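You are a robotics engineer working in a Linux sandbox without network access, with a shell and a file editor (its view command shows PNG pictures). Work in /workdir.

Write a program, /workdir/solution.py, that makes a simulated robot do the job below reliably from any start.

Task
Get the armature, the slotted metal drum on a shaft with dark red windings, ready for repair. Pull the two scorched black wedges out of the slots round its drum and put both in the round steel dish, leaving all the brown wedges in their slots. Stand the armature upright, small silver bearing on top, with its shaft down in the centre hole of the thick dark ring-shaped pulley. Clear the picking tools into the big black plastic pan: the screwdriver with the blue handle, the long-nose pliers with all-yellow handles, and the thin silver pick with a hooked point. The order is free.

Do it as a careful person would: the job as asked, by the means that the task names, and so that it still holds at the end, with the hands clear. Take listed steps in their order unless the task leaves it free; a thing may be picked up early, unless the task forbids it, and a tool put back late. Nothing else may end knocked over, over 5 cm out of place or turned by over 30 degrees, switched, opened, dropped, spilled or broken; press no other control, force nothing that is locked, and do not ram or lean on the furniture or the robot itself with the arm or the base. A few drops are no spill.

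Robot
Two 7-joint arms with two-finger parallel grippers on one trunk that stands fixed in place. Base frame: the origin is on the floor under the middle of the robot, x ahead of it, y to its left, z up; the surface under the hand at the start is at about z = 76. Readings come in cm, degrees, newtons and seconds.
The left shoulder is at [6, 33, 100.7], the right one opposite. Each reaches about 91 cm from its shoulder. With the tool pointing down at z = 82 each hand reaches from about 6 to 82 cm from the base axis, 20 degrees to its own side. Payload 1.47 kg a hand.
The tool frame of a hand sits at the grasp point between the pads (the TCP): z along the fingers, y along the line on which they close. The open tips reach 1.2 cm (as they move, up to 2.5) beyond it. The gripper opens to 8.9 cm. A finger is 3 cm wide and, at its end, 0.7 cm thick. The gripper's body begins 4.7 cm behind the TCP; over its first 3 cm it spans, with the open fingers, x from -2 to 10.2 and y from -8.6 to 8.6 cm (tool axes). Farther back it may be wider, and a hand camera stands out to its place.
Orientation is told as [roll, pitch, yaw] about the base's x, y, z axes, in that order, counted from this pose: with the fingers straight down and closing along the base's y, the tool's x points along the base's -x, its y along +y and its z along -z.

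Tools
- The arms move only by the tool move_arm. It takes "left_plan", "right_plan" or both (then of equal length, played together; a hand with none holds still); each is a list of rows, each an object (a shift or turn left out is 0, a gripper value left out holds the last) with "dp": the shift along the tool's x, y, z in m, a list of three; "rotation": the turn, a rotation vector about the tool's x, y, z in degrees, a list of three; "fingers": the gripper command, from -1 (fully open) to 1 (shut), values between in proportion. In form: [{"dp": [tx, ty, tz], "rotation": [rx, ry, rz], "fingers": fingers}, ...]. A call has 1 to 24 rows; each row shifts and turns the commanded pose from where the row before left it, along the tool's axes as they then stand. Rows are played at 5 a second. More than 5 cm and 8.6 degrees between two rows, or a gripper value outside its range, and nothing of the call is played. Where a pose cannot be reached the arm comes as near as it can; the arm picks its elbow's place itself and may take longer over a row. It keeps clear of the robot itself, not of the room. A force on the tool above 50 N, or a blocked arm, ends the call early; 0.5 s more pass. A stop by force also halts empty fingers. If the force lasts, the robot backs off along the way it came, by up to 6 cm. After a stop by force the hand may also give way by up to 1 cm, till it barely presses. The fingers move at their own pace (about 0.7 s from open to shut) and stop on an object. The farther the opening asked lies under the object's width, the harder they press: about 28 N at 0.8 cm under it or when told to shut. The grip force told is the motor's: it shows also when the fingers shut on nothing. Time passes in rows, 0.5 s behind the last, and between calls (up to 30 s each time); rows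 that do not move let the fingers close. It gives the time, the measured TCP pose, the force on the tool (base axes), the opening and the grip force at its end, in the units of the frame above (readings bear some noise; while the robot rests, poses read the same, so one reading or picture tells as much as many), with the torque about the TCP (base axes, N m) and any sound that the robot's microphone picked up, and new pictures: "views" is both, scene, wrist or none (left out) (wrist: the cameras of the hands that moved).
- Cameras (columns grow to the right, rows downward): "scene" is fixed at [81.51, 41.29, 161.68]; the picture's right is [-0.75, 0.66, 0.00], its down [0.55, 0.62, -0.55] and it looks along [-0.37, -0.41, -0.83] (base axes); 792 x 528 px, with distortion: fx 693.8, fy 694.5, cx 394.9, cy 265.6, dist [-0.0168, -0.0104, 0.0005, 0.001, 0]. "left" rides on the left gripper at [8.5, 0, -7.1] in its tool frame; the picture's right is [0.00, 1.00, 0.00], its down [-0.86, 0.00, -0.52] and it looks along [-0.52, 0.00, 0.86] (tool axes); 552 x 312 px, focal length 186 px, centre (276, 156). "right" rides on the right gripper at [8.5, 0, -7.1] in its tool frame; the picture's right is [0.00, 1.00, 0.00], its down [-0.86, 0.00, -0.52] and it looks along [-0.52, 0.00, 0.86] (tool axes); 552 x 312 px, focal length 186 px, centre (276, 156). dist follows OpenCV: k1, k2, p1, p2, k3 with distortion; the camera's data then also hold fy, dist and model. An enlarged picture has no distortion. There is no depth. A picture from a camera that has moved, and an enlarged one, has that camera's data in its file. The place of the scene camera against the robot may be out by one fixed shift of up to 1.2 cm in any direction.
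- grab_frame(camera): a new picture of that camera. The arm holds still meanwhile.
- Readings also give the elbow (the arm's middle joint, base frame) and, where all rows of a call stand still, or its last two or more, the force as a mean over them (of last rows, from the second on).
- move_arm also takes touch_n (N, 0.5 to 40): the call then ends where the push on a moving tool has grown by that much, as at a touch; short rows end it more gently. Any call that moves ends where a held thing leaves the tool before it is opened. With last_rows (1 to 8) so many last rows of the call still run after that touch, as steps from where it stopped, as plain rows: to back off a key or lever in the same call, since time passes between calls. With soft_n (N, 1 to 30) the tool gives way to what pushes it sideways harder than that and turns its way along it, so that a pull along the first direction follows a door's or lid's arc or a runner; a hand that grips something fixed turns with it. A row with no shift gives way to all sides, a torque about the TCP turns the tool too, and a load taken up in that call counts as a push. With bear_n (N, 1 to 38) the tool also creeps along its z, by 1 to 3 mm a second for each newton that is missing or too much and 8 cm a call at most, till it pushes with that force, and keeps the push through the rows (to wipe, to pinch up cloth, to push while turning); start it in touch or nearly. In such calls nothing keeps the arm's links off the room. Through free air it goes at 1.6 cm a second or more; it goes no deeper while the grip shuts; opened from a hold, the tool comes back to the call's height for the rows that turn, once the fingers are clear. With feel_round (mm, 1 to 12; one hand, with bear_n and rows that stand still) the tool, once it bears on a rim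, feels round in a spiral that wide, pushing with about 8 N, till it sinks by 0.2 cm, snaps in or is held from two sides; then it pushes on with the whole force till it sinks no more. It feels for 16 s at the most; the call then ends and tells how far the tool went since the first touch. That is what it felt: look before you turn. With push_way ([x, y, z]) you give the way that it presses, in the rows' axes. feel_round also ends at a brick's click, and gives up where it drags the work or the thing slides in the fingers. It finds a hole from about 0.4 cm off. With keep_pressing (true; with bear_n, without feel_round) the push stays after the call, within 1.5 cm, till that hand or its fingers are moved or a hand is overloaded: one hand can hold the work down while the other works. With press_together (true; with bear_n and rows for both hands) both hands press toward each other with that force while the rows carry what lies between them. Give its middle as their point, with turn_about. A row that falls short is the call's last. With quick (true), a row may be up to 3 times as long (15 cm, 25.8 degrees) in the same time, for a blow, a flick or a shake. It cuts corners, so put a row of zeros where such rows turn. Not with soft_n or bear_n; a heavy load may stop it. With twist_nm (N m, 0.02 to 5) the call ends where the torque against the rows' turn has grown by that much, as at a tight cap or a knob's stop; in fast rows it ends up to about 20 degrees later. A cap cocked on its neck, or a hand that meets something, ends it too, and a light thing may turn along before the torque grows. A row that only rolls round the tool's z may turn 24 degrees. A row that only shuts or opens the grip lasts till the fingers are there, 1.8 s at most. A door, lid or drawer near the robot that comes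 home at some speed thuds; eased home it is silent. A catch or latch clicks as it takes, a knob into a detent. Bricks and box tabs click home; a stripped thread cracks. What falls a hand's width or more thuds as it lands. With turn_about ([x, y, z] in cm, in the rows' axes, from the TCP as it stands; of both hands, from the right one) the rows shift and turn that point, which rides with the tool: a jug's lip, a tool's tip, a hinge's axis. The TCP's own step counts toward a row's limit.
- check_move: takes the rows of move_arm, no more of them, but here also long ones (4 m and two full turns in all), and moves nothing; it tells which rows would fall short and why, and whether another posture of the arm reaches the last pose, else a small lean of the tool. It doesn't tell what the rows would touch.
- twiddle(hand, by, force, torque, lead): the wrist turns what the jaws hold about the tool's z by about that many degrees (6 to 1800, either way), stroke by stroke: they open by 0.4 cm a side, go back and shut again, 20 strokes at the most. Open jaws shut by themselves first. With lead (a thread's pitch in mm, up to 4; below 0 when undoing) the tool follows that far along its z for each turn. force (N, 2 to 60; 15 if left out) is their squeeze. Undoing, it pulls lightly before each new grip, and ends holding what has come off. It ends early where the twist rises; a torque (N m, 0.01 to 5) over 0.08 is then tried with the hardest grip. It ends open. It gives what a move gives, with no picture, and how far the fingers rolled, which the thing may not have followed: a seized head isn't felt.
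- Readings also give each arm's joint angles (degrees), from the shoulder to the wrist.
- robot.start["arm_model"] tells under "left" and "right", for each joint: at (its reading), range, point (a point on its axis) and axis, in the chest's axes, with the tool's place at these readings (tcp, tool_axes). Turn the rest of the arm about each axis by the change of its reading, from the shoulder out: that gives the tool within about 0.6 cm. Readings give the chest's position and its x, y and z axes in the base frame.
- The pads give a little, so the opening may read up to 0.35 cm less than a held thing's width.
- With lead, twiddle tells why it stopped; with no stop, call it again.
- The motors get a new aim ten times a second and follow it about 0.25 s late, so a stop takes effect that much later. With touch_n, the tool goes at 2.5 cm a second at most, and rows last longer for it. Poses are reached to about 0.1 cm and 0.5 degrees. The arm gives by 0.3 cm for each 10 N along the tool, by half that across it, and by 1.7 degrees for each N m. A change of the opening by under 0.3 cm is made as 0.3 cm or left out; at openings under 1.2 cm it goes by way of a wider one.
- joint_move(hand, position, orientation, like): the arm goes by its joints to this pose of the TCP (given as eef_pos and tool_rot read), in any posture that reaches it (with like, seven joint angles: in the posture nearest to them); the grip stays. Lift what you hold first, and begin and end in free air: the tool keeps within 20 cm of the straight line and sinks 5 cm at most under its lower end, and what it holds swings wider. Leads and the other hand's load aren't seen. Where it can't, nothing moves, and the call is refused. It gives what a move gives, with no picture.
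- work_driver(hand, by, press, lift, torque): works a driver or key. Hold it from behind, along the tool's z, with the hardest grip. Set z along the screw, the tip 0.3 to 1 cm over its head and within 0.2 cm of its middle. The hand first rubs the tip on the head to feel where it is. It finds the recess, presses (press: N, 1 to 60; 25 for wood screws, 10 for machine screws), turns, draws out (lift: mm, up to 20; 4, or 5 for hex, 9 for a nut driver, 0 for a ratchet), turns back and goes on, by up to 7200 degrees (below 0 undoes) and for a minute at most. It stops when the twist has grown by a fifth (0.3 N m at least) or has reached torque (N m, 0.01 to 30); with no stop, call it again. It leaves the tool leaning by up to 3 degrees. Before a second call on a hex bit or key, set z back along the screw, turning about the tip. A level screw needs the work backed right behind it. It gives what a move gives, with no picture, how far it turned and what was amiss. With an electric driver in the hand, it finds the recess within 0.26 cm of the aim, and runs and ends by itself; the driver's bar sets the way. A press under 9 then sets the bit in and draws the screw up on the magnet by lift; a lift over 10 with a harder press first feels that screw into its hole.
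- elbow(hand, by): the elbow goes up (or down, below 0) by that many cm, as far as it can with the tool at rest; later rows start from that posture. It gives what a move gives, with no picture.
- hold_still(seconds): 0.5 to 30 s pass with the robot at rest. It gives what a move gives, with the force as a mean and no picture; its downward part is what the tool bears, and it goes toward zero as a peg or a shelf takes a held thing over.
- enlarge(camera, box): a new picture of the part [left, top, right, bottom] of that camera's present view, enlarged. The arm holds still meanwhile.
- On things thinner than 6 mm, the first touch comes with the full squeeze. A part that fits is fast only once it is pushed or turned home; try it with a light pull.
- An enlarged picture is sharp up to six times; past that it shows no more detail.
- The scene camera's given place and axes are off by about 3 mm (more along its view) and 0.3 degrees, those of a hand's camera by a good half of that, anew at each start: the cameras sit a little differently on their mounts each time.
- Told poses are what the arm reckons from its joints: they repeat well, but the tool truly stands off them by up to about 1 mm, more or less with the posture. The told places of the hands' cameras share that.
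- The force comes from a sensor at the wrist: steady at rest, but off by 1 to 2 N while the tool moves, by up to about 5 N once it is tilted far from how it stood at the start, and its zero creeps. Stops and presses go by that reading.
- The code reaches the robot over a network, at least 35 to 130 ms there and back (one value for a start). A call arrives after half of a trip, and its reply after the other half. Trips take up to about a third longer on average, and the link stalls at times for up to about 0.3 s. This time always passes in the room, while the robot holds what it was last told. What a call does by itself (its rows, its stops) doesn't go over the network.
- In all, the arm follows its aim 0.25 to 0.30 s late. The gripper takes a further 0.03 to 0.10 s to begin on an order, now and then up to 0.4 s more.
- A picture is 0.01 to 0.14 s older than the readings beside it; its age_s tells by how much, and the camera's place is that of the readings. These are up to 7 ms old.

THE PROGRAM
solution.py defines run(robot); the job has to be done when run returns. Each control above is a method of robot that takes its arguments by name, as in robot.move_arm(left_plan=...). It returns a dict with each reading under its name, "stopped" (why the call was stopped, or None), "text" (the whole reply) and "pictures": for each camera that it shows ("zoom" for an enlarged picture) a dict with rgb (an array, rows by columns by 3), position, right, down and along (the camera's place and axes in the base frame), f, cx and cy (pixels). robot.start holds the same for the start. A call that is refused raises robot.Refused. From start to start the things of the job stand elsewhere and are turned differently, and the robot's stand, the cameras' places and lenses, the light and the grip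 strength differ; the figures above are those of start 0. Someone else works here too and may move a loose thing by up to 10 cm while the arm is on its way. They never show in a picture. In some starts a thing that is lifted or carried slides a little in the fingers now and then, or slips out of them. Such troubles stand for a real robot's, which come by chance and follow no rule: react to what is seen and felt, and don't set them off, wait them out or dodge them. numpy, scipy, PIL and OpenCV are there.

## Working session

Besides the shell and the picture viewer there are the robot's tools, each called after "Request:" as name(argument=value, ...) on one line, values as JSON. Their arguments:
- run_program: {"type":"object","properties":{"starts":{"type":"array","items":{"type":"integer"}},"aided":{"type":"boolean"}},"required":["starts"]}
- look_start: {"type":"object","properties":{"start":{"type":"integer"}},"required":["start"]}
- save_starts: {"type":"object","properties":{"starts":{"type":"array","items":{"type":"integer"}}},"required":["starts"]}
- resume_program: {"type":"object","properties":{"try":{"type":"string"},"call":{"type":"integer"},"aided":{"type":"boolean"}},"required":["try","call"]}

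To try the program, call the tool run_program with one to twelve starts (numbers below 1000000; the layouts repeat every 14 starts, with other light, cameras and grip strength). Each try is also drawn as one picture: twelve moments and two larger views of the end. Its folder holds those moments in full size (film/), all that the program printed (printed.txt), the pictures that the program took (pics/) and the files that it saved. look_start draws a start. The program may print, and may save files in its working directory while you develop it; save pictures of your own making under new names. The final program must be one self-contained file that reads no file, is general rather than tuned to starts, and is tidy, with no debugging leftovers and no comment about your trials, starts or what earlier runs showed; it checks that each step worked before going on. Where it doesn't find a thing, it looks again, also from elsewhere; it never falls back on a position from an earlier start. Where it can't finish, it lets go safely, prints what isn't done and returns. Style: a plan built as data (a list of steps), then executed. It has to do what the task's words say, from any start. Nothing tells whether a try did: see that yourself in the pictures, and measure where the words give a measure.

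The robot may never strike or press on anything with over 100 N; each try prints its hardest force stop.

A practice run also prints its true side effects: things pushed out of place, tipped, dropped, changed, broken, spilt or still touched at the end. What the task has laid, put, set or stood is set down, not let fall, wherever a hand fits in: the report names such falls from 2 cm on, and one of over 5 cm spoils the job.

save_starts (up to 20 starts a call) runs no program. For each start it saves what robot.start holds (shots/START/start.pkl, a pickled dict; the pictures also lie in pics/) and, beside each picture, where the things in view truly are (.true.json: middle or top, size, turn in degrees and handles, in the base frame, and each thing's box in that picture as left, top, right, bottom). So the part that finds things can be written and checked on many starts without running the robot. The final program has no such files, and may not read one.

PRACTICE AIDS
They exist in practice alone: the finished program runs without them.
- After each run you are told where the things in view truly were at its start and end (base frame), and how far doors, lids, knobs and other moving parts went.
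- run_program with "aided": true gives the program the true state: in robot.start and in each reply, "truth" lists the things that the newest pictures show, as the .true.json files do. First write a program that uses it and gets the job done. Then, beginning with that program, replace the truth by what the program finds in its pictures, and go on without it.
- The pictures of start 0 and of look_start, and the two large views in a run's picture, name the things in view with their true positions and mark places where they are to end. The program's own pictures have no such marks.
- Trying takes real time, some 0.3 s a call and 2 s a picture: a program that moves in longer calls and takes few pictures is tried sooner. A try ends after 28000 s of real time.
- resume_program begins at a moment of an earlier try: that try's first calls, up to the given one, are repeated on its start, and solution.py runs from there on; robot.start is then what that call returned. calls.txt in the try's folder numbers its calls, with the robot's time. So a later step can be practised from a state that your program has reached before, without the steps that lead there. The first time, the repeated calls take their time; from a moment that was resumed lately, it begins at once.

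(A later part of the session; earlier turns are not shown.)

```bash
cd /workdir; cat src/h_job.py src/i_plan.py
```

```text
# --------------------------------------------------------------------------- the work

ARMATURE_WEIGHT = 5.0
DRUM_SQUEEZE = 6.2      # an opening that grips the drum at full force but spares the wedges if the drum slips out
LANES = {"screwdriver": (0.0, 1.2), "pliers": (1.8, -3.0), "pick": (0.0, 4.4)}     # along and across the pan

Load = namedtuple("Load", "name hand width trail")      # the trail leads from where the thing can be put back


def berths(name, holder, occupied):
    """The poses in which a thing's middle may be laid in the pan or the dish."""
    if name == "wedge":
        spot = at_height(holder.p, DISH_FLOOR) + 2.2 * heading(-90 + 180 * occupied)
        return [Pose(spot, turn(UP, yaw)) for yaw in range(0, 360, 45)]
    R = turn(UP, wrap(azimuth_of(holder.R[:, 0]) - 45, 180) + 45)
    along, across = LANES[name]
    lane = at_height(holder.p, TABLE + 0.4) + across * R[:, 1]
    return [Pose(lane + along * way[:, 0], way) for way in (R, rolled(R))]


class Job:
    """The checks and actions that the steps of the plan are made of."""

    def __init__(self, robot):
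        self.rig = Rig(robot)
        self.eyes = Eyes(self.rig)
        self.load = None
        self.tried = []             # the ways begun so far; a new try prefers another
        self.pulled = 0             # wedges that are out of their slots,
        self.in_dish = 0            # and that were last seen in the dish
        self.tried_slots = []       # directions from the armature's axis in which the fingers have been at work
        self.mishaps = []           # where a wedge may lie loose, the latest place first
        self.blind_turns = 0        # how often the armature was turned in search of a wedge
        self.cleared = set()        # the tools that have been seen in the pan

    # ----- shared moves

    def begin(self, topic, routes):
        """Bring a hand to the start of the best route, with the other one out of the way."""
        def repeats(route):
            return self.tried.count((topic, route.hand, route.detail[:-1]))

        routes = [route._replace(cost=route.cost + 3 * repeats(route)) for route in routes]
        route = self.rig.begin(routes, lambda route: self.rig.park(OTHER[route.hand]))
        self.tried.append((topic, route.hand, route.detail[:-1]))
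        return route

    def feel(self, hand, pose, force=3.0, step=0.3):
        """Creep to a pose; gives how far short of it a touch ended the move."""
        self.rig.slide(hand, [pose], step=step, swing=3.0, touch_n=force)
        return float(np.linalg.norm(self.rig.pose(hand).p - pose.p))

    def approach(self, hand, pose):
        if self.feel(hand, pose, 4.0, 1.5) > 1.0:
            raise Setback("the hand met something on its way")

    def clasp(self, hand, width, slack, limit=0.0):
        """Shut the fingers on something about so wide, though never to less than limit; gives their opening."""
        got = self.rig.set_opening(hand, limit)
        if abs(got - width) > slack:
            self.rig.set_opening(hand, got + 1.2)
            raise Setback(f"the fingers closed to {got:.2f} cm, not on something {width} cm wide")
        return got

    def note_whereabouts(self):
        """Remember that the load has come down below the hand."""
        below = level(self.rig.pose(self.load.hand).p, TABLE)
        self.eyes.known[self.load.name] = below
        if self.load.name in ("wedge", "armature"):
            self.mishaps.insert(0, below.p)

    def check_hold(self, stopped):
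        name, hand, width, _ = self.load
        least = DRUM_SQUEEZE + 0.4 if name == "armature" else 0.6 * width - 0.03
        if "left the tool" in (stopped or "") or self.rig.opening(hand) < least:
            self.note_whereabouts()
            self.load = None
            raise Setback(f"the {name} slipped out of the fingers")

    def carry(self, poses, step=2.5):
        hand = self.load.hand
        stopped = self.rig.slide(hand, poses, step=step)
        self.check_hold(stopped)
        if stopped or not self.rig.is_at(hand, poses[-1], within=1.0):
            self.load.trail.extend(poses[:np.argmin([distance(pose, self.rig.pose(hand)) for pose in poses])])
            raise Setback(f"the carry fell short: {stopped or 'out of reach'}")
        self.load.trail.extend(poses)

    def lower(self, depth, force):
        """Take the load down till it rests, about depth lower; gives by how much it came to rest too high."""
        start = self.rig.pose(self.load.hand)
        self.check_hold(self.rig.slide(self.load.hand, [shifted(start, -(depth + 1.2) * UP)], step=0.35, touch_n=force))
        return depth - start.p[2] + self.rig.pose(self.load.hand).p[2]

    def spread(self, hand, by):
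        self.rig.set_opening(hand, min(FULL_OPENING, self.rig.opening(hand) + by))

    def let_go(self, hand, by):
        self.spread(hand, by)
        self.load = None

    def put_back(self):
        """Take the load back the way it came, and set it down."""
        hand, trail = self.load.hand, self.load.trail
        self.rig.slide(hand, trail[:0:-1], step=1.5, swing=6.0, touch_n=10.0)
        here = self.rig.pose(hand)
        self.feel(hand, Pose(at_height(here.p, TABLE + 1.5), here.R), 3.0)
        self.note_whereabouts()
        self.let_go(hand, 1.3)

    def retreat(self, hand):
        """Bring a hand without a load up clear of everything."""
        here = self.rig.pose(hand)
        if here.p[2] < CRUISE - 1:
            if self.rig.is_gripping(hand):
                self.spread(hand, 1.6)
            away = unit(UP - here.R[:, 2]) if here.R[2, 2] < -0.8 else -here.R[:, 2]
            self.rig.slide(hand, [shifted(here, 7 * away)], step=1.5)
            self.rig.rise(hand)

    def withdraw(self):
        """Put down what is still held, and bring both hands up clear of everything."""
        if self.load:
            self.put_back()
        for hand in SIDE:
            self.retreat(hand)

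    def lay_in(self, holder, berth):
        """Set the load down at the berth that it has been brought over, following the holder if that has moved."""
        name, hand = self.load.name, self.load.hand
        for _ in range(3 if holder else 0):
            options = berths(name, self.eyes.follow(holder, hand), self.in_dish)
            before, berth = berth, max(options, key=lambda option: option.R[:, 0] @ berth.R[:, 0])
            if flat_distance(before.p, berth.p) < 0.5:
                break
            self.carry([carried(self.rig.pose(hand), before, berth)])
        too_high = self.lower(CARRY + GRIPS[name].sag - berth.p[2], 1.5 if name == "wedge" else 4.0)
        if too_high > 1.8 and name == "wedge":      # so light a touch may be the wavering of the force sensor
            too_high = self.lower(too_high, 2.5)
        if not -1.1 < too_high < 2.8:
            self.eyes.known.pop(holder, None)
            raise Setback(f"the {name} did not come down where it should")
        if name == "wedge" and not holder:
            self.note_whereabouts()
        self.let_go(hand, 1.4 if name == "wedge" else 0.9)
        self.eyes.known[name] = Pose(berth.p - GRIPS[name].middle * berth.R[:, 0], berth.R)

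    # ----- things that lie flat

    def pinch(self, name, hand, grasp, station, floor):
        """Feel down to the bench on both sides of a thing, and shut the fingers on it."""
        rig, grip = self.rig, GRIPS[name]
        width, lever = grip.widths[station], abs(grip.stations[station]) + FINGER_WIDTH / 2
        opening = rig.set_opening(hand, width + grip.spread + lever * np.radians(self.eyes.gapes.get(name, 0)))
        growth = tip_reach(width) - tip_reach(opening)
        on_mat = backed(grasp, -growth)
        self.approach(hand, shifted(on_mat, 3.5 * UP))
        self.feel(hand, shifted(on_mat, -0.9 * UP))
        if MAT + rig.pose(hand).p[2] - on_mat.p[2] > floor + grip.highest:
            raise Setback(f"the fingers did not get down beside the {name}")
        rig.slide(hand, [shifted(backed(rig.pose(hand), growth), -grip.press * UP)])
        self.load = Load(name, hand, self.clasp(hand, width, grip.slack), [rig.pose(hand)])

    def fetch(self, name, holder):
        """Pick a thing up and lay it in the holder, or half way there if no one hand reaches both."""
        rig, eyes = self.rig, self.eyes
        thing, places = eyes.known[name], berths(name, eyes.recall(holder), self.in_dish)
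        dish, armature = eyes.recall("dish"), eyes.known.get("armature")
        try:
            route = self.begin(name, fetch_routes(rig, name, thing, places, dish, armature))
        except OutOfReach:
            holder, spot = None, eyes.bare_spot()
            places = [Pose(spot, turn(UP, yaw)) for yaw in (0, 180)]
            route = self.begin(name, fetch_routes(rig, name, thing, places, dish, armature))
        hand, how = route.hand, route.detail
        berth = max(places, key=lambda place: place.R[:, 0] @ turn(UP, how.yaw) @ thing.R[:, 0])

        rig.set_opening(hand, FULL_OPENING)
        self.approach(hand, route.poses[1])
        seen = eyes.confirm(name, hand)
        swivel = wrap(azimuth_of(seen.R[:, 0]) - azimuth_of(thing.R[:, 0]), SHAPES[name].period)
        if has_moved(thing, seen) or abs(swivel) > 15:
            raise Setback(f"the {name} has been moved")
        thing = Pose(seen.p, turn(UP, swivel) @ thing.R)
        grasp = flat_grasp(name, thing, how)
        floor = DISH_FLOOR if flat_distance(grasp.p, dish.p) < extent("dish") - 1 else TABLE
        self.pinch(name, hand, grasp, how.station, floor)
        self.carry(flat_carry(name, thing, rig.pose(hand), berth, how.yaw - swivel, dish))
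        self.lay_in(holder, berth)

    def tool_is_in_pan(self, name):
        if name not in self.cleared:
            tool, pan = self.eyes.find(name), self.eyes.recall("pan")
            if flat_distance(tool.p, pan.p) < 25:
                pan = self.eyes.find("pan")
            along, across, _ = (tool.p + GRIPS[name].middle * tool.R[:, 0] - pan.p) @ pan.R
            if abs(along) < 9.5 and abs(across) < 6.8:
                self.cleared.add(name)
        return name in self.cleared

    def clear_tool(self, name):
        self.fetch(name, "pan")

    # ----- the armature

    def seated(self):
        """The pose of the armature in its seat, where it was seen last."""
        return level(self.eyes.known["armature"].p, SEATED)

    def armature_stands(self):
        return self.eyes.is_in_pulley(self.eyes.find("armature"))

    def take_armature(self, route):
        """Grip the armature by its drum and see that it comes up; gives where it lay and the grasp."""
        rig, hand = self.rig, route.hand
        rig.set_opening(hand, FULL_OPENING)
        self.approach(hand, route.poses[1])
        armature = self.eyes.armature_at(hand, self.eyes.known["armature"], 0.3)
        if has_moved(self.eyes.known["armature"], armature):
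            raise Setback("the armature has been moved")
        grasp = drum_grasp(armature, route.detail)
        self.approach(hand, backed(grasp, 5.5))
        unladen = rig.rest(hand)
        if self.feel(hand, grasp) > 0.6:
            raise Setback("the fingers met something on the way down")
        self.load = Load("armature", hand, self.clasp(hand, 2 * DRUM_RADIUS, 0.4, DRUM_SQUEEZE), [grasp])
        self.tried_slots, self.eyes.overview = [], []
        self.carry([shifted(grasp, 0.9 * UP)], step=0.3)
        if (unladen - rig.rest(hand))[2] < 0.65 * ARMATURE_WEIGHT:
            raise Setback("the armature slid in the fingers instead of coming up")
        return armature, grasp

    def right_armature(self):
        """Lay the armature down again in the open, in a way from which it can be stood."""
        pulley = self.eyes.recall("pulley")
        route = self.begin("righting", righting_routes(self.rig, self.eyes.known["armature"], pulley))
        armature, grasp = self.take_armature(route)
        self.carry(tipping_carry(self.rig.arms[route.hand], armature, grasp, pulley, route.detail))
        held = carried(armature, grasp, self.rig.pose(route.hand))
        self.lower(held.p[2] - LYING, 4.0)
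        self.let_go(route.hand, FULL_OPENING)
        self.eyes.known["armature"] = Pose(at_height(held.p, LYING), held.R)

    def turn_armature(self, out):
        """Turn the seated armature so that the slot at `out` faces the hands, or as far as one grip goes."""
        route = self.begin("turning", turning_routes(self.rig, self.seated(), self.eyes.known["pulley"], out))
        self.carry(turning_carry(*self.take_armature(route), route.detail.yaw))
        self.lower(0.9, 4.0)
        self.let_go(route.hand, FULL_OPENING)

    def stand_armature(self):
        rig, eyes = self.rig, self.eyes
        if eyes.known["armature"].R[2, 2] < -0.3:
            return self.right_armature()
        wedges, pulley = eyes.wedges(2 - self.pulled), eyes.recall("pulley")
        try:
            route = self.begin("armature", stand_routes(rig, eyes.known["armature"], pulley, wedges))
        except OutOfReach:
            return self.right_armature()
        hand = route.hand
        armature, grasp = self.take_armature(route)
        self.carry(tipping_carry(rig.arms[hand], armature, grasp, pulley, route.detail))

        pulley = eyes.follow("pulley", hand)
        here = rig.pose(hand)
        held = eyes.armature_at(hand, carried(armature, grasp, here), 1.5)
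        held = Pose(held.p, frame(held.R[:, 2], -here.R[:, 2]))
        above = carried(here, held, Pose(at_height(pulley.p, OVER_PULLEY), frame(UP, held.R[:, 0])))
        self.carry([Pose(at_height(here.p, above.p[2]), above.R), above])
        if not -1.1 < self.lower(OVER_PULLEY - SEATED, 4.0) < 1.2:
            eyes.known.pop("pulley")
            raise Setback("the shaft missed the hole")
        self.let_go(hand, FULL_OPENING)
        eyes.known["armature"] = level(pulley.p, SEATED)

    # ----- the wedges

    def dish_holds(self, count):
        if self.pulled >= count:
            self.in_dish = min(self.pulled, self.eyes.wedges_in_dish(self.pulled))
        return self.in_dish >= count

    def loose_wedge(self):
        """Whether a wedge lies loose at the place of some mishap."""
        return any(self.eyes.loose_wedge(place) for place in self.mishaps[:3])

    def clear_wedge(self, _count):
        """Bring one more wedge to the dish: one that has fallen, else one from its slot."""
        if self.pulled > self.in_dish and self.loose_wedge():
            return self.fetch("wedge", "dish")
        if self.pulled == 2:
            raise Lost("a wedge is nowhere to be seen")
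        if not self.armature_stands():
            return self.stand_armature()
        wedges = self.eyes.wedges(1, self.tried_slots)
        if wedges:
            try:
                return self.pull_wedge(wedges[0])
            except OutOfReach:
                self.withdraw()
        elif self.pulled == self.in_dish and self.loose_wedge():
            self.pulled += 1
            return self.fetch("wedge", "dish")
        elif self.blind_turns >= 4:
            raise Lost("no scorched wedge shows round the drum")
        self.blind_turns += not wedges
        self.turn_armature(wedges[0] if wedges else heading(WEDGES_FACE + 150))

    def steady(self, hand, other_heading):
        """Take the armature by its bearing, if that is within reach, nudging it toward the middle of the pulley."""
        seat = level(0.4 * self.seated().p + 0.6 * self.eyes.known["pulley"].p, SEATED)
        try:
            route = self.rig.begin(steady_routes(self.rig, hand, seat, other_heading))
        except OutOfReach:
            return
        self.rig.set_opening(hand, 4.4)
        self.approach(hand, route.poses[1])
        if self.feel(hand, route.poses[2]) > 0.8:
            raise Setback("the fingers met something on the way to the bearing")
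        self.clasp(hand, 2.4, 0.45)

    def pull_wedge(self, out):
        rig, eyes = self.rig, self.eyes
        berth = berths("wedge", eyes.recall("dish"), self.in_dish)[0]
        route = self.begin("pull", pull_routes(rig, self.seated(), unit(out * [1, 1, 0]), berth.p))
        hand = route.hand
        rig.set_opening(hand, FULL_OPENING)
        self.approach(hand, route.poses[1])
        self.steady(OTHER[hand], azimuth_of(-out))
        self.tried_slots.append(out)
        slots = eyes.slots_from(hand, 30)
        if not slots or slots[0].score < 0.6 * SURE_OF_WEDGE:
            raise Setback("the wedge is not where it seemed to be")
        out = unit(slots[0].way * [1, 1, 0])
        grasp = wedge_grasp(self.seated(), out, route.detail)
        rig.set_opening(hand, 1.7)
        self.approach(hand, backed(grasp, 1.6))
        self.feel(hand, backed(grasp, -0.8), 1.5, 0.2)
        rig.slide(hand, [backed(rig.pose(hand), 0.14)])
        width = self.clasp(hand, 0.25, 0.19)

        way = wedge_carry(rig.pose(hand), out, berth.p, route.poses[-1].R)
        rig.slide(hand, way[:1], step=0.2)
        if rig.opening(hand) < 0.5 * width:
            self.mishaps.insert(0, rig.pose(hand).p + 4 * out)
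            raise Setback("the fingers slid off the wedge")
        self.pulled, self.load = self.pulled + 1, Load("wedge", hand, width, [])
        if SIDE[hand] * berth.p[1] < 0:     # the way to the dish leads through the other arm
            self.carry([way.pop(1)])
            self.retreat(OTHER[hand])
            rig.park(OTHER[hand])
        self.carry(way[1:])
        self.load.trail.clear()
        self.lay_in("dish", berth)


# --------------------------------------------------------------------------- the plan

Step = namedtuple("Step", "goal check action arguments")
PLAN = [
    Step("the armature stands upright in the pulley", Job.armature_stands, Job.stand_armature, ()),
    Step("one scorched wedge lies in the dish", Job.dish_holds, Job.clear_wedge, (1,)),
    Step("both scorched wedges lie in the dish", Job.dish_holds, Job.clear_wedge, (2,)),
    Step("the pick lies in the pan", Job.tool_is_in_pan, Job.clear_tool, ("pick",)),
    Step("the screwdriver lies in the pan", Job.tool_is_in_pan, Job.clear_tool, ("screwdriver",)),
    Step("the pliers lie in the pan", Job.tool_is_in_pan, Job.clear_tool, ("pliers",)),
    Step("both scorched wedges still lie in the dish", Job.dish_holds, Job.clear_wedge, (2,)),
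    Step("the armature still stands in the pulley", Job.armature_stands, Job.stand_armature, ()),
]
TRIES, PASSES = 6, 2
FAULTS = (Setback, LookupError, ValueError, cv2.error)      # a fit can break down on a picture that shows too little


def carry_out(job, step):
    """Act till the step's check holds; gives whether it does."""
    tries = 0
    while tries <= TRIES:
        try:
            if step.check(job, *step.arguments):
                return True
            if tries < TRIES:
                step.action(job, *step.arguments)
        except FAULTS as fault:
            print(f"{type(fault).__name__} on the way to '{step.goal}': {fault}.")
            tries += 2 * isinstance(fault, Lost)
        with suppress(Setback):
            job.withdraw()
        tries += 1
    return False


def run(robot):
    job = Job(robot)
    for _ in range(PASSES):
        undone = [step for step in PLAN if not carry_out(job, step)]
        if not undone:
            break
    for hand in SIDE:
        with suppress(Setback):
            job.rig.park(hand)
    print("Not done: " + "; ".join(step.goal for step in undone) + "." if undone else "The job is done.")
```

```bash
cd /workdir; cat src/g_eyes.py
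```

```text
# --------------------------------------------------------------------------- looking

BALL = unit([np.roll((0, a, b), k) for a in (-1, 1) for b in (-1.62, 1.62) for k in range(3)])
MIDDLE_OF_BENCH = np.array([52.0, 0.0, TABLE])
SURVEYS = [[(34, 26), (64, 20)], [(44, 38), (58, 6), (30, 8)]]     # places to look down from, on each hand's side
ASIDES = np.array([(0, 0, 0), (-8, 0, 0), (0, -9, 0), (0, 9, 0)])   # a new search looks from elsewhere, for glare
SURE_OF_ARMATURE, SURE_OF_WEDGE = 0.37, 0.5
NOTHING = Sighting(0.0, None)

Slot = namedtuple("Slot", "score way")


def finger_screens(pose, opening):
    inner, tip = opening / 2 - 0.1, tip_reach(opening) + 0.1
    outline = [(0, tip), (1, tip), (0, tip - 4), (3.6, tip - 4), (4.2, -4.7), (0, -4.7)]
    clouds = [[(x, s * (inner + y), z) for x in (-1.7, 1.7) for y, z in outline] for s in (-1, 1)]
    clouds.append([(x, y, -4.7) for x in (-2, 2.4) for y in (-9, 9)])
    return [pose.p + np.array(cloud) @ pose.R.T for cloud in clouds]


def looking_down(eye, azimuth, tilt=0.0):
    """The pose of a hand whose camera is at eye and looks down, tipped by tilt toward azimuth."""
    R = leaning(azimuth, CAMERA_LEAN + tilt)
    return Pose(eye - R @ CAMERA_IN_TOOL, R)


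def has_moved(before, after):
    return flat_distance(before.p, after.p) > 2.0


class Eyes:
    """Finds things with the cameras and remembers where each was seen last."""

    def __init__(self, rig):
        self.rig, self.known, self.gapes, self.overview = rig, {}, {}, []
        self.vain_searches = Counter()
        self.first = dict(rig.robot.start["pictures"])
        self.first_poses = {hand: rig.pose(hand) for hand in SIDE}

    # ----- pictures

    def screens(self, camera, subject=None):
        """What hides the scene from a camera: the fingers, the arms, and a load unless the picture is of that."""
        clouds = []
        for hand, arm in self.rig.arms.items():
            pose, opening = self.rig.pose(hand), self.rig.opening(hand)
            clouds += finger_screens(pose, opening)
            if self.rig.is_gripping(hand) and (subject is None or np.linalg.norm(subject - pose.p) > 6):
                clouds.append(pose.p + 0.7 * opening * BALL)
            if hand != camera:
                centres, radii = arm.balls(self.rig.posture(hand))
                clouds += [centre + 0.85 * radius * BALL for centre, radius in zip(centres[0, :-1], radii)]
        return clouds

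    def frame(self, camera, subject=None):
        return View(self.rig.call("grab_frame", camera=camera)["pictures"][camera], self.screens(camera, subject))

    def zoom(self, camera, centre, radius):
        """A picture enlarged so far that it just holds a ball of this radius."""
        lens, size = View(self.first[camera]), np.array(self.first[camera]["rgb"].shape[1::-1])
        point = centre
        if camera in SIDE:      # the lens stands where the hand stood in its first picture
            point = carried(Pose(centre, np.eye(3)), self.rig.pose(camera), self.first_poses[camera]).p
        corners = np.clip(lens.project(point + radius * 1.15 * BALL), 0, size)
        part = np.clip(np.max(np.ptp(corners, axis=0) / size), 1 / 6, 1)
        if part > 0.9:
            return self.frame(camera, centre)
        corner = np.clip((corners.min(axis=0) + corners.max(axis=0) - part * size) / 2, 0, size - part * size)
        box = np.concatenate([corner, corner + part * size]).round(1).tolist()
        reply = self.rig.call("enlarge", camera=camera, box=box)
        return View(reply["pictures"]["zoom"], self.screens(camera, centre))

    def bring_camera(self, routes):
        """Begin the best of the routes, with the other hand out of the way; gives the hand."""
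        route = self.rig.begin(routes, self.rig.make_room)
        self.rig.set_opening(route.hand, FULL_OPENING)
        return route.hand

    def look_down_on(self, point):
        routes = []
        for hand, aside, short in itertools.product(SIDE, (0, -25, 25, -60, 60), (4, 10, 18, -6)):
            azimuth = azimuth_of(point - self.rig.arms[hand].shoulder) + aside
            eye = at_height(point, CRUISE + 11) - short * heading(azimuth)
            pose = looking_down(eye, azimuth, short - 4)
            if short <= 4 and self.rig.is_at(hand, pose, within=5, turned=12):
                return hand
            crossing = max(0.0, -SIDE[hand] * point[1] - 5) / 3
            way = flat_distance(self.rig.pose(hand).p, point) / 15
            routes.append(Route(hand, [pose], abs(short - 4) + abs(aside) / 8 + crossing + way))
        return self.bring_camera(routes)

    def survey(self, round_):
        """Picture the whole bench from above; the second round does it from other places and with the scene camera."""
        self.overview = []
        for hand in SIDE:
            self.rig.park(hand)
        if round_:
            self.overview.append(self.frame("scene"))
        for hand, side in SIDE.items():
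            for x, y in SURVEYS[round_]:
                poses = [looking_down(np.array([x, side * y, CRUISE + 13]), side * aside) for aside in (0, -25, 25)]
                self.bring_camera([Route(hand, [pose], 2 * k) for k, pose in enumerate(poses)])
                self.overview.append(self.frame(hand))

    # ----- things

    @staticmethod
    def candidates(name, views, centre, radius, count):
        if name == "armature":
            return [s.pose for s in spot_windings(views, centre, radius, count) if s.score > 0.08]
        if name == "wedge":
            return [s.pose for view in views for s in spot_wedges(view, at_height(centre, MAT), radius)][:count]
        spares = 9 * count if SHAPES[name].tells else 0
        sightings = [s for s in spot_flat(name, views, centre, radius, count + spares) if s.score > 0.2]
        if SHAPES[name].tells:
            sightings = best_first(measure_flat(name, views, s.pose) for s in sightings)
        return [s.pose for s in sightings[:count]]

    def examine(self, name, camera, guess):
        """Take a close look at a place; gives what fits the thing best there."""
        if name == "armature":
            view = self.zoom(camera, guess.p, 8.0)
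            fit = pose_armature(view, spot_windings([view], guess.p, 5, 1)[0].pose.p)
            return fit._replace(score=fit.score * FAIR_FIT / SURE_OF_ARMATURE)
        centre = at_height(guess.p, SHAPES[name].height)
        view = self.zoom(camera, centre, extent(name) + 2)
        if name == "wedge":
            return (spot_wedges(view, centre, 2) + [NOTHING])[0]
        return best_flat(name, view, centre, 3)

    def watch(self, name, camera, guess):
        """Look for a thing at and round a place without moving; gives what fits it best."""
        best = self.examine(name, camera, guess)
        if best.score < CLEAR_FIT or has_moved(guess, best.pose):
            for other in self.candidates(name, [self.frame(camera)], guess.p, 22, 3):
                best = best_first([best, self.examine(name, camera, other)])[0]
                if best.score >= CLEAR_FIT:
                    break
        return best

    def triangulate(self, name, guess, above):
        """Look at a place from two sides. A look-alike of another height seems to shift, and counts for nothing."""
        one, other = (self.examine(name, self.look_down_on(above + 10 * heading(by)), guess) for by in (90, -90))
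        if flat_distance(one.pose.p, other.pose.p) > 0.7:
            return NOTHING
        return Sighting((one.score + other.score) / 2, Pose((one.pose.p + other.pose.p) / 2, one.pose.R))

    def visit(self, name, guess, aside):
        """Bring a camera over a place, or so far aside of it; gives what fits the thing best there."""
        try:
            if name == "pulley":
                return self.triangulate(name, guess, guess.p + aside)
            return self.watch(name, self.look_down_on(guess.p + aside), guess)
        except OutOfReach:
            return NOTHING

    def accept(self, name, sighting):
        """Remember a sighting if it is good enough; gives whether it is."""
        if sighting.score >= FAIR_FIT:
            self.known[name], self.gapes[name] = sighting.pose, sighting.gape
        return sighting.score >= FAIR_FIT

    def searches(self, name):
        """Lists of places to look for a thing: where it was seen last, then the likeliest in ever fresher surveys."""
        if name in self.known:
            yield [self.known[name]]
            del self.known[name]
        for round_ in ([None] if self.overview else []) + [0, 1]:
            if round_ is not None:
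                self.survey(round_)
            yield self.candidates(name, self.overview, MIDDLE_OF_BENCH, 56, 3)

    def find(self, name):
        """The pose of a thing, from a fresh look at it from above. A fit that is only fair has to beat its rivals."""
        for guesses, aside in zip(self.searches(name), ASIDES) if self.vain_searches[name] < 2 else ():
            best = NOTHING
            for guess in guesses:
                if best.score < CLEAR_FIT:
                    best = best_first([best, self.visit(name, guess, aside)])[0]
            if self.accept(name, best):
                return best.pose
        self.vain_searches[name] += 1
        raise Lost(f"the {name} is nowhere to be seen")

    def recall(self, name):
        return self.known[name] if name in self.known else self.find(name)

    def confirm(self, name, hand):
        """The pose of a thing that the hand has come near."""
        if not any(self.accept(name, self.watch(name, camera, self.known[name])) for camera in (hand, "scene")):
            raise Setback(f"the {name} is no longer where it was")
        return self.known[name]

    def follow(self, name, hand):
        """The pose of the thing that a load is about to be put in: the known one, unless it is clearly elsewhere."""
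        for camera in (hand, "scene"):
            known = self.known[name]
            score, pose, _ = best_flat(name, self.frame(camera), known.p, 12)
            if has_moved(known, pose) and score >= CLEAR_FIT:
                self.known[name] = pose
            if not has_moved(self.known[name], pose) and score >= 0.75 * FAIR_FIT:
                break
        return self.known[name]

    def is_in_pulley(self, armature):
        """Whether the armature stands at the height of its seat, in the middle of the pulley."""
        if not is_at_seat_height(armature):
            return False
        rim = best_flat("pulley's rim", self.zoom(self.look_down_on(armature.p), armature.p, 8), armature.p, 1.3)
        if rim.score >= 0.85 * FAIR_FIT:
            self.known["pulley"] = rim.pose
        return "pulley" in self.known and not has_moved(self.known["pulley"], armature)

    def armature_at(self, camera, guess, give):
        """The pose of the armature if it is about at guess."""
        sighting = measure_armature(self.zoom(camera, guess.p + guess.R[:, 2], 6.5), guess, give)
        if sighting.score < 0.85 * SURE_OF_ARMATURE:
            raise Setback("the armature is not where it should be")
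        return sighting.pose

    def slots_from(self, hand, within):
        """The slots within an angle of a hand's camera: how clearly a wedge sticks out of each, and its direction."""
        known = self.known["armature"]
        guess, give = (level(known.p, SEATED), 0.12) if is_at_seat_height(known) else (known, 0.3)
        armature = self.known["armature"] = self.armature_at(hand, guess, give)
        eye = self.rig.pose(hand).p + self.rig.pose(hand).R @ CAMERA_IN_TOOL
        R = frame(armature.R[:, 2], eye - armature.p)
        directions, signs = wedge_signs(self.zoom(hand, armature.p + R @ [3.2, 0, 0.7], 2.6), armature)
        in_front = directions @ R[:, 0] > np.cos(np.radians(within))
        return best_first(map(Slot, signs[in_front], directions[in_front]))

    def look_across(self, armature, side):
        """Bring a camera to where it sees a side of the armature well, at a slant to its axis."""
        routes = []
        for hand, aside, slant in itertools.product(SIDE, (0, -15, 15), (50, 62, 42)):
            back = frame(armature.R[:, 2], side) @ turn(UP, aside) @ turn([0, 1, 0], slant)[:, 2]
            eye = armature.p + back * (CRUISE + 9 - armature.p[2]) / max(back[2], 0.55)
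            tilt = np.degrees(np.arccos(back[2]))
            azimuth = azimuth_of(-back if tilt > 20 else eye - self.rig.arms[hand].shoulder)
            pose = looking_down(at_height(eye, CRUISE + 11), azimuth, max(0.0, tilt - 25))
            routes.append(Route(hand, [pose], abs(aside) / 5 + abs(slant - 50) / 5))
        return self.bring_camera(routes)

    def wedges(self, wanted, empty=()):
        """Directions to the scorched wedges that stick out of the armature; looks round it till enough are seen.

        Slots at which the fingers have closed on nothing count for less."""
        armature, found = self.known["armature"], []
        sides = [heading(WEDGES_FACE + by) for by in (24, -24, 70, -70, -115)] if stands(armature) else [UP]
        for side in sides:
            if len(found) >= wanted:
                break
            try:
                slots = self.slots_from(self.look_across(armature, side), 32 if stands(armature) else 42)
            except Setback:
                continue
            for score, way in slots:
                doubt = 0.2 * sum(way @ other > 0.985 for other in empty)
                if score - doubt >= SURE_OF_WEDGE and all(way @ other < 0.93 for other in found):
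                    found.append(way)
        return found[:wanted]

    def wedges_in_dish(self, expected):
        """How many wedges lie in the dish. One on its edge hardly shows from above, so too few call for more looks."""
        floor, count = at_height(self.find("dish").p, DISH_FLOOR), 0
        for aside in ASIDES:
            if count < expected:
                with suppress(OutOfReach):
                    view = self.zoom(self.look_down_on(floor + aside), floor, 7)
                    count = max(count, count_wedges(view, floor, 5.4))
        return count

    def wedge_lies_at(self, guess, eye):
        """Whether what looked like a wedge from eye does so from elsewhere, at the same place on the bench."""
        for by in (120, -120):
            with suppress(OutOfReach):
                hand = self.look_down_on(guess.p + 9 * heading(azimuth_of(eye - guess.p) + by))
                sighting = self.examine("wedge", hand, guess)
                if sighting.pose and flat_distance(sighting.pose.p, guess.p) < 0.6 and self.accept("wedge", sighting):
                    return True
        return False

    def loose_wedge(self, near):
        """Whether a wedge lies loose about there, outside the dish."""
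        dish, hand, sightings = self.recall("dish"), self.look_down_on(near), []
        ahead = heading(azimuth_of(self.rig.pose(hand).R[:, 0]))
        for along, across in ((0, 0), (-8, 0), (8, 0), (0, -14), (0, 14)):
            tile = at_height(near, MAT) + along * ahead + across * np.cross(UP, ahead)
            view = self.zoom(hand, tile, 5)
            sightings += [s for s in spot_wedges(view, tile, 9) if flat_distance(s.pose.p, dish.p) > extent("dish")]
        return any(self.wedge_lies_at(sighting.pose, view.eye) for sighting in best_first(sightings)[:3])

    def bare_spot(self):
        """A wide empty place on the bench that both hands reach."""
        between = np.array([40.0, 0.0, TABLE])
        patch = Patch([self.frame(self.look_down_on(between))], level(between, TABLE), 32, 2)
        light = patch.maps["light"]
        bare = (patch.clear == 0) | (np.abs(light - np.percentile(light[patch.clear > 0], 70)) < 0.3)
        room = cv2.distanceTransform(bare.astype(np.uint8), cv2.DIST_L2, 5) / patch.scale
        for name in ("dish", "pan"):
            middle = at_height(self.recall(name).p, TABLE)
            room = np.minimum(room, np.linalg.norm(patch.points - middle, axis=-1) - extent(name))
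        worth = np.minimum(room, 12) - 0.1 * np.linalg.norm(patch.points - between, axis=-1)
        return patch.points[peaks(patch.within(worth.astype(np.float32), 16), 1, 1)[0]]
```

```bash
cd /workdir; cat src/d_vision.py
```

```text
# --------------------------------------------------------------------------- pictures

BENCH = (20.0, 95.0, 60.0)      # the part of it that the arms can work on: nearest x, farthest x, half width
FEATURES = ("edges", "light", "red", "blue", "yellow", "wine", "slender", "sooty", "grey", "black")


def ramp(value, zero, one):
    return np.clip((value - zero) / (one - zero), 0.0, 1.0)


def blurred(image, sigma):
    return cv2.GaussianBlur(image, (0, 0), sigma) if sigma > 0.25 else image


def look_up(image, spots):
    """The values of an image at spots given as column + 1j * row."""
    columns, rows = spots.real.astype(np.float32), spots.imag.astype(np.float32)
    return cv2.remap(np.ascontiguousarray(image, np.float32), columns, rows, cv2.INTER_LINEAR)


class View:
    """A picture with its camera. Screens are convex clouds of points that hide the scene behind them."""

    def __init__(self, picture, screens=()):
        self.rgb = picture["rgb"].astype(np.float32)
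        self.eye = np.array(picture["position"], float)
        self.axes = np.array([picture["right"], picture["down"], picture["along"]], float)
        self.focal = np.array([picture["f"], picture.get("fy", picture["f"])])
        self.centre = np.array([picture["cx"], picture["cy"]])
        self.distortion = picture.get("dist", (0.0,) * 5)
        self.clear = np.ones(self.rgb.shape[:2], np.float32)
        for cloud in screens:
            if self.depth(cloud).min() > 1:
                corners = np.clip(self.project(cloud), -2e4, 2e4).astype(np.int32)
                cv2.fillConvexPoly(self.clear, cv2.convexHull(corners), 0.0)

    def depth(self, points):
        return (points - self.eye) @ self.axes[2]

    def project(self, points):
        local = (points - self.eye) @ self.axes.T
        x, y = np.moveaxis(local[..., :2] / np.maximum(local[..., 2:], 1e-3), -1, 0)
        k1, k2, p1, p2, k3 = self.distortion
        r2 = np.minimum(x * x + y * y, 1.0)
        gain = 1 + r2 * (k1 + r2 * (k2 + r2 * k3))
        bent = [x * gain + 2 * p1 * x * y + p2 * (r2 + 2 * x * x), y * gain + p1 * (r2 + 2 * y * y) + 2 * p2 * x * y]
        return np.stack(bent, axis=-1) * self.focal + self.centre

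    def features(self, points, scale):
        """Edges and colours on a grid of points that has `scale` points to the cm, and where they are in sight."""
        pixels = np.clip(self.project(points) - 0.5, -9, 9999).astype(np.float32)
        clear = cv2.remap(self.clear, pixels, None, cv2.INTER_NEAREST)
        clear = cv2.erode(clear, np.ones((5, 5), np.uint8))
        if not clear.any():
            return {name: 0 * clear for name in FEATURES}, clear
        fineness = self.focal[0] / np.median(self.depth(points[clear > 0])) / scale
        smooth = blurred(self.rgb, 0.4 * fineness)
        rgb = cv2.remap(smooth, pixels, None, cv2.INTER_LINEAR, borderMode=cv2.BORDER_REPLICATE)
        r, g, b = np.moveaxis(np.log(blurred(rgb, 0.6) + 8), -1, 0)
        light, warm, sallow = (r + g + b) / 3, r - g, g - b
        width = np.hypot(1.0, 0.8 / fineness)
        steps = [(cv2.Sobel(c, -1, 1, 0) + 1j * cv2.Sobel(c, -1, 0, 1)) * width / 3 for c in (light, warm, sallow)]
        edges = sum(s * s for s in steps) / (sum(np.abs(s) ** 2 for s in steps) + 0.13 ** 2)
        bright = np.percentile(light[clear > 0], 75)
        colour = np.dstack([light - 2, 2 * warm + 2, 2 * sallow + 2])
        usual = cv2.medianBlur(np.clip(colour * 60, 0, 255).astype(np.uint8), 2 * int(1.6 * scale) + 1)
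        odd = colour - usual / np.float32(60)
        oddness = np.linalg.norm(odd, axis=2)
        yellow = ramp(sallow - warm, 0.0, 0.2) * ramp(sallow, 0.2, 0.35) * ramp(warm, -0.15, 0.0)
        glaring_yellow = ramp(rgb[..., :2].min(axis=2), 230, 245) * ramp(sallow - warm, 0.02, 0.08)
        return {
            "edges": edges,
            "light": light,
            "red": warm - sallow,
            "blue": ramp(warm, -0.1, -0.45) * ramp(sallow, -0.05, -0.25),
            "yellow": np.maximum(yellow, glaring_yellow),
            "wine": ramp(warm - sallow, 0.27, 0.5) * ramp(warm, 0.25, 0.45) * ramp(light - bright, -0.1, -0.4),
            "slender": ramp(oddness, 0.12, 0.36),
            "sooty": ramp(oddness, 0.2, 0.6) * ramp(odd[..., 0], -0.1, -0.35) * ramp(warm, 0.5, 0.35),
            "grey": ramp(warm + sallow, 0.42, 0.28),
            "black": ramp(light - bright, -0.25, -0.7) * ramp(np.abs(warm - 0.1), 0.45, 0.25),
        }, clear


class Patch:
    """What some views show, laid on a square of a plane. Each spot is taken from the views that face it best."""

    def __init__(self, views, plane, half, scale):
        self.plane, self.scale, self.middle = plane, scale, int(half * scale)
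        ticks = np.arange(-self.middle, self.middle + 1) / scale
        points = plane.p + ticks[None, :, None] * plane.R[:, 0] + ticks[:, None, None] * plane.R[:, 1]
        sums, total = dict.fromkeys(FEATURES, 0.0), 0.0
        for view in views:
            features, clear = view.features(points, scale)
            weight = clear * (0.1 + np.abs(unit(view.eye - points) @ plane.R[:, 2])).astype(np.float32) ** 10
            total = total + weight
            sums = {name: sums[name] + weight * features[name] for name in FEATURES}
        self.points, self.clear = points, (total > 0).astype(np.float32)
        self.maps = {name: sums[name] / np.where(total > 0, total, 1) for name in FEATURES}

    def within(self, score, radius):
        """The smoothed map of scores, struck out beyond radius from the middle and off the bench."""
        x, y, _ = np.moveaxis(self.points, -1, 0)
        near = np.linalg.norm(self.points - self.plane.p, axis=-1) <= radius
        return np.where(near & (x > BENCH[0]) & (x < BENCH[1]) & (np.abs(y) < BENCH[2]), blurred(score, 0.7), -1.0)


# --------------------------------------------------------------------------- flat things

def arc(radius, start=0, end=180, centre=(0, 0)):
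    angles = np.radians(np.linspace(start, end, 2 + int(abs(end - start) / 6)))
    return list(centre + radius * np.column_stack([np.cos(angles), np.sin(angles)]))


# Outlines from above, one half of each, with x along the thing. The body has the colour; lines are further edges.
# The height is that of the outline; a thing looks the same again after period; detail is how finely it is drawn.
# A tell is two boxes (x, x, y, y), by how much more the colour must cover the first, as drawn or mirrored,
# and what failing that takes off the score. Gapes are the angles to which a thing with a pivot may stand open.
Shape = namedtuple("Shape", "height period detail colour body lines tells gapes", defaults=([], [], (0,)))
SHAPES = {
    "screwdriver": Shape(
        TABLE + 1.7, 360, 1.0, "blue",
        body=[(0, 0), (0, 0.7), (-0.7, 1), (-1.6, 0.87), (-3.2, 1.1), (-5.5, 1.3), (-7, 1.15), (-7.85, 0.6),
              (-7.85, 0)],
        lines=[[(0.2, 0.25), (7, 0.25)]]),
    "pliers": Shape(
        TABLE + 1.1, 360, 1.0, "yellow",
        body=[(-2, 0.55), (-1.65, 1.5), (-2.7, 1.8), (-4.5, 2), (-6.2, 2.1), (-8.3, 1.75), (-8.3, 0.78), (-6.2, 1.1),
              (-2.7, 0.77), (-2, 0.55)],
        lines=[[(3.8, 0.15), (0.8, 0.75), (0, 0.92), (-0.7, 0.8), (-1.65, 1.35)]],
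        gapes=(0, 11, 22, 32)),
    "pick": Shape(
        TABLE + 0.9, 360, 1.3, "slender",
        body=[(-3.2, 0), (-3.2, 0.16), (0, 0.16), (0, 0.43), (4.9, 0.43), (4.9, 0)],
        lines=[[(-0.1, 0.16), (-2.8, 0.16)]],
        tells=[((0.6, 4.3, -1, 1), (-2.6, -0.6, -1, 1), 0.12, 0.3),              # the handle is thicker than the stem,
               ((0.6, 4.3, -0.3, 0.3), (5.6, 6.6, -0.3, 0.3), 0.4, 0.3),         # it ends here
               ((0.6, 4.3, -0.3, 0.3), (0.6, 4.3, 0.75, 1.2), 0.5, 0.3),         # and is no thicker;
               ((-2.6, -0.6, -0.12, 0.12), (-5, -4.2, -0.2, 0.2), 0.25, 0.3),    # the stem ends there,
               ((-4, -2.9, 0.45, 0.95), (-4, -2.9, -0.95, -0.45), 0.09, 0.1)]),  # in a hook to one side
    "wedge": Shape(TABLE + 0.5, 180, 1.0, "sooty", body=[(1, 0), (1, 0.2), (-1, 0.2), (-1, 0)]),
    "pulley": Shape(TABLE + 4.1, 0, 1.3, None, body=arc(5.2), lines=[arc(r) for r in (1.75, 2.3, 2.95, 3.25, 4.0)]),
    "pulley's rim": Shape(TABLE + 4.1, 0, 1.3, None, body=arc(5.2)),
    "dish": Shape(TABLE + 4.2, 0, 0.7, "grey", body=arc(7.4)),
    "pan": Shape(
        TABLE + 5.8, 180, 0.5, "black",
        body=[(11, 0)] + arc(2.6, 0, 90, (8.4, 5.4)) + arc(2.6, 90, 180, (-8.4, 5.4)) + [(-11, 0)]),
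}
FAIR_FIT, CLEAR_FIT = 0.55, 0.7

Sighting = namedtuple("Sighting", "score pose gape", defaults=(0,))


def opened(shape, gape):
    """The shape with its two halves spread by this angle about the pivot."""
    def spread(line):
        points = np.array(line, float) @ [1, 1j]
        points *= np.exp(0.5j * np.radians(gape) * np.sign(points.real))
        return np.column_stack([points.real, points.imag])

    return shape._replace(body=spread(shape.body), lines=[spread(line) for line in shape.lines])


def traced(lines, scale):
    """Points, as complex numbers, every half grid step along the lines and their mirror images, and their ways."""
    points, ways = [], []
    for line in lines:
        corners = np.array(line, float) @ [1, 1j]
        for a, b in zip(corners, corners[1:]):
            n = int(np.ceil(abs(b - a) * 2 * scale))
            if n:
                points.append(a + (b - a) * (np.arange(n) + 0.5) / n)
                ways.append(np.full(n, (b - a) / abs(b - a) * np.sqrt(abs(b - a) / n)))
    points, ways = np.concatenate(points), np.concatenate(ways)
    return np.concatenate([points, points.conj()]), np.concatenate([ways, ways.conj()])


def extent(name):
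    return float(np.abs(traced([SHAPES[name].body] + SHAPES[name].lines, 1)[0]).max())


def stencils(shape, yaw, scale):
    """Correlation kernels of a shape: edge ways, edge weights, and body against its surroundings."""
    spin = np.exp(1j * np.radians(yaw))
    points, ways = traced([shape.body] + shape.lines, scale)
    length = np.sum(np.abs(ways) ** 2)
    spots = points * spin * scale
    rim = max(2, int(round(0.09 * np.abs(points).max() * scale)))
    half = int(np.abs(spots).max()) + 2 * rim + 2
    cells = np.round(spots.imag).astype(int) + half, np.round(spots.real).astype(int) + half
    across, weights = np.zeros((2 * half + 1,) * 2, np.complex64), np.zeros((2 * half + 1,) * 2, np.float32)
    np.add.at(across, cells, -(ways * spin) ** 2 / length)
    np.add.at(weights, cells, np.abs(ways) ** 2 / length)
    body, corners = np.zeros(weights.shape, np.uint8), np.array(shape.body, float) @ [1, 1j]
    for outline in (corners, corners.conj()):
        outline = outline * spin * scale + half * (1 + 1j)
        cv2.fillPoly(body, [np.round(16 * np.column_stack([outline.real, outline.imag])).astype(np.int32)], 1, shift=4)
    grown = [cv2.dilate(body, cv2.getStructuringElement(cv2.MORPH_ELLIPSE, (2 * k + 1,) * 2)) for k in (1, 1 + rim)]
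    inside, around = cv2.erode(body, np.ones((2, 2), np.uint8)), grown[1] - grown[0]
    return across, weights, *((part / max(1, part.sum())).astype(np.float32) for part in (inside, around))


def correlate(image, kernel):
    image, kernel = np.ascontiguousarray(image, np.float32), np.ascontiguousarray(kernel)
    return cv2.filter2D(image, -1, kernel, borderType=cv2.BORDER_CONSTANT)


def match(shape, patch, yaws):
    """For each spot of the patch, how well the shape fits there at best, and at which yaw and gape."""
    best, best_form = np.full(patch.clear.shape, -1.0), np.zeros(patch.clear.shape + (2,))
    edges = patch.maps["edges"]
    for yaw, gape in itertools.product(yaws, shape.gapes):
        across, weights, inside, around = stencils(opened(shape, gape), yaw, patch.scale)
        score = correlate(edges.real, across.real) + correlate(edges.imag, across.imag)
        score /= np.maximum(correlate(patch.clear, weights), 0.7)
        if shape.colour:
            share = [correlate(patch.maps[shape.colour], part) / np.maximum(correlate(patch.clear, part), 0.6)
                     for part in (inside, around)]
            score = (score + share[0] - share[1]) / 2
        best_form[score > best] = yaw, gape
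        best = np.maximum(best, score)
    return best, best_form


def peaks(score, apart, count):
    """(row, column) of the highest peaks of a map, highest first."""
    score, found = score.copy(), []
    for _ in range(count):
        peak = cv2.minMaxLoc(score)[3]
        cv2.circle(score, peak, int(apart), -1.0, -1)
        found.append(peak[::-1])
    return found


def best_fits(shape, patch, yaws, radius, apart, count):
    """Where the shape fits best within radius of the middle of the patch."""
    scores, forms = match(shape, patch, yaws)
    return [Sighting(scores[cell], Pose(patch.points[cell], turn(UP, forms[cell][0])), forms[cell][1])
            for cell in peaks(patch.within(scores, radius), apart * patch.scale, count)]


def level(point, z):
    return Pose(at_height(point, z), np.eye(3))


def spot_flat(name, views, centre, radius, count):
    """The likeliest places of a flat thing within about radius of centre."""
    shape, size = SHAPES[name], extent(name)
    patch = Patch(views, level(centre, shape.height), radius + size, 4.5 * shape.detail)
    yaws = np.arange(0, shape.period or 1, min(15.0, 45 / size / shape.detail))
    return best_fits(shape._replace(gapes=shape.gapes[::2]), patch, yaws, radius, max(1.2, 0.6 * size), count)


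def tell_margins(shape, views, pose):
    """By how much a thing that lies at the pose passes each tell of the shape."""
    patch = Patch(views, pose, max(np.abs(tell[:2]).max() for tell in shape.tells) + 1, 24)

    def cover(x0, x1, y0, y1, mirror):
        box = np.linspace(x0, x1, 24) + 1j * mirror * np.linspace(y0, y1, 24)[:, None]
        spots = box * patch.scale + patch.middle * (1 + 1j)
        return look_up(patch.maps[shape.colour], spots).mean() if look_up(patch.clear, spots).mean() > 0.7 else np.nan

    return [np.nan_to_num([cover(*more, mirror) - cover(*less, mirror) for mirror in (1, -1)]).max() - least
            for more, less, least, _ in shape.tells]


def measure_flat(name, views, guess):
    """The pose of a flat thing that lies about at guess."""
    shape, size = SHAPES[name], extent(name)
    patch = Patch(views, level(guess.p, shape.height), 1.3 * size + 2, 9 * shape.detail)
    steps = np.arange(-5, 6) * 12 / size / shape.detail if shape.period else np.zeros(1)
    fit = best_fits(shape, patch, azimuth_of(guess.R[:, 0]) + steps, 0.4 + 0.1 * size, 0, 1)[0]
    if not shape.tells:
        return fit
    failings = ramp(np.array(tell_margins(shape, views, fit.pose)), 0, -0.1)
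    return fit._replace(score=fit.score - failings @ [tell[-1] for tell in shape.tells])


def end_for_end(name, pose):
    """The pose in which a thing covers the same ground the other way round."""
    along = np.array(SHAPES[name].body)[:, 0]
    return Pose(pose.p + (along.min() + along.max()) * pose.R[:, 0], rolled(pose.R))


def best_flat(name, view, centre, radius):
    """The best fit of a flat thing within about radius of centre, whichever way round it lies."""
    pose = spot_flat(name, [view], centre, radius, 1)[0].pose
    poses = [pose, end_for_end(name, pose)] if SHAPES[name].period == 360 else [pose]
    return best_first(measure_flat(name, [view], pose) for pose in poses)[0]


def blobs(patch, mask):
    """A mask for each part of a mask that hangs together and is more than a speck."""
    _, labels, stats, _ = cv2.connectedComponentsWithStats(mask.astype(np.uint8))
    return [labels == k for k in np.flatnonzero(stats[1:, cv2.CC_STAT_AREA] > 0.15 * patch.scale ** 2) + 1]


def sooty_blobs(patch):
    """Masks of the small black things on the patch, and of their darkest parts, as a stain may cling to one."""
    light = patch.maps["light"]
    for blob in blobs(patch, patch.maps["sooty"] > 0.5):
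        if blob.sum() < 2 * patch.scale ** 2:
            yield blob
            yield from blobs(patch, blob & (patch.maps["sooty"] > 0.95))
            for depth in (0.4, 0.28):
                yield from blobs(patch, blob & (light < np.percentile(light[blob], 10) + depth))


def bar_like(patch, blob):
    """The pose, length and width of the bar that is most like a blob, and the blob's area."""
    points = patch.points[blob]
    variances, axes = np.linalg.eigh(np.cov(points[:, :2].T))
    width, length = np.sqrt(12 * np.abs(variances))
    return Pose(points.mean(axis=0), turn(UP, azimuth_of(axes[:, 1]))), length, width, len(points) / patch.scale ** 2


def surroundings(patch, blob):
    """A mask of the band round a blob."""
    gap = cv2.distanceTransform((~blob).astype(np.uint8), cv2.DIST_L2, 3) / patch.scale
    return (gap > 0.2) & (gap < 0.7)


def spot_wedges(view, centre, radius):
    """Small black bars that lie by themselves within radius of centre, at its height."""
    patch, found = Patch([view], Pose(centre, np.eye(3)), radius + 2, 24), []
    light = patch.maps["light"]
    for blob in sooty_blobs(patch):
        pose, length, width, area = bar_like(patch, blob)
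        is_bar = 1.7 < length < 2.3 and width < 0.6 and area > max(0.2, 0.85 * length * width)
        is_new = all(flat_distance(pose.p, other.pose.p) > 1 for other in found)
        if is_bar and is_new and flat_distance(pose.p, centre) < radius:
            around = surroundings(patch, blob)
            clutter = patch.maps["slender"][around].mean()
            is_gap_in_metal = patch.maps["grey"][around].mean() > 0.6 and clutter > 0.2
            stands_out = np.percentile(light[around], 30) > np.median(light[blob]) + 0.4
            if patch.clear[around].all() and stands_out and not is_gap_in_metal:
                found.append(Sighting(1 - clutter - abs(length - 2) / 2, pose))
    return best_first(found)


def count_wedges(view, centre, radius):
    """How many wedges lie on a bright floor within radius of centre. Two may touch; their shadows are left out."""
    patch, count = Patch([view], Pose(centre, np.eye(3)), radius + 2, 24), 0
    light = patch.maps["light"]
    for blob in blobs(patch, patch.maps["sooty"] > 0.4):
        darkest, floor = np.percentile(light[blob], 15), np.median(light[surroundings(patch, blob)])
        if darkest < floor - 0.4:
            pose, length, width, area = bar_like(patch, blob & (light < (darkest + floor) / 2))
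            if flat_distance(pose.p, centre) < radius and 1.5 < length < 4.4 and area < 1.9:
                count += 2 if area > 0.4 and (length > 2.4 or width > 0.65) else 1
    return count


def best_first(sightings):
    return sorted(sightings, key=lambda sighting: -sighting.score)
```

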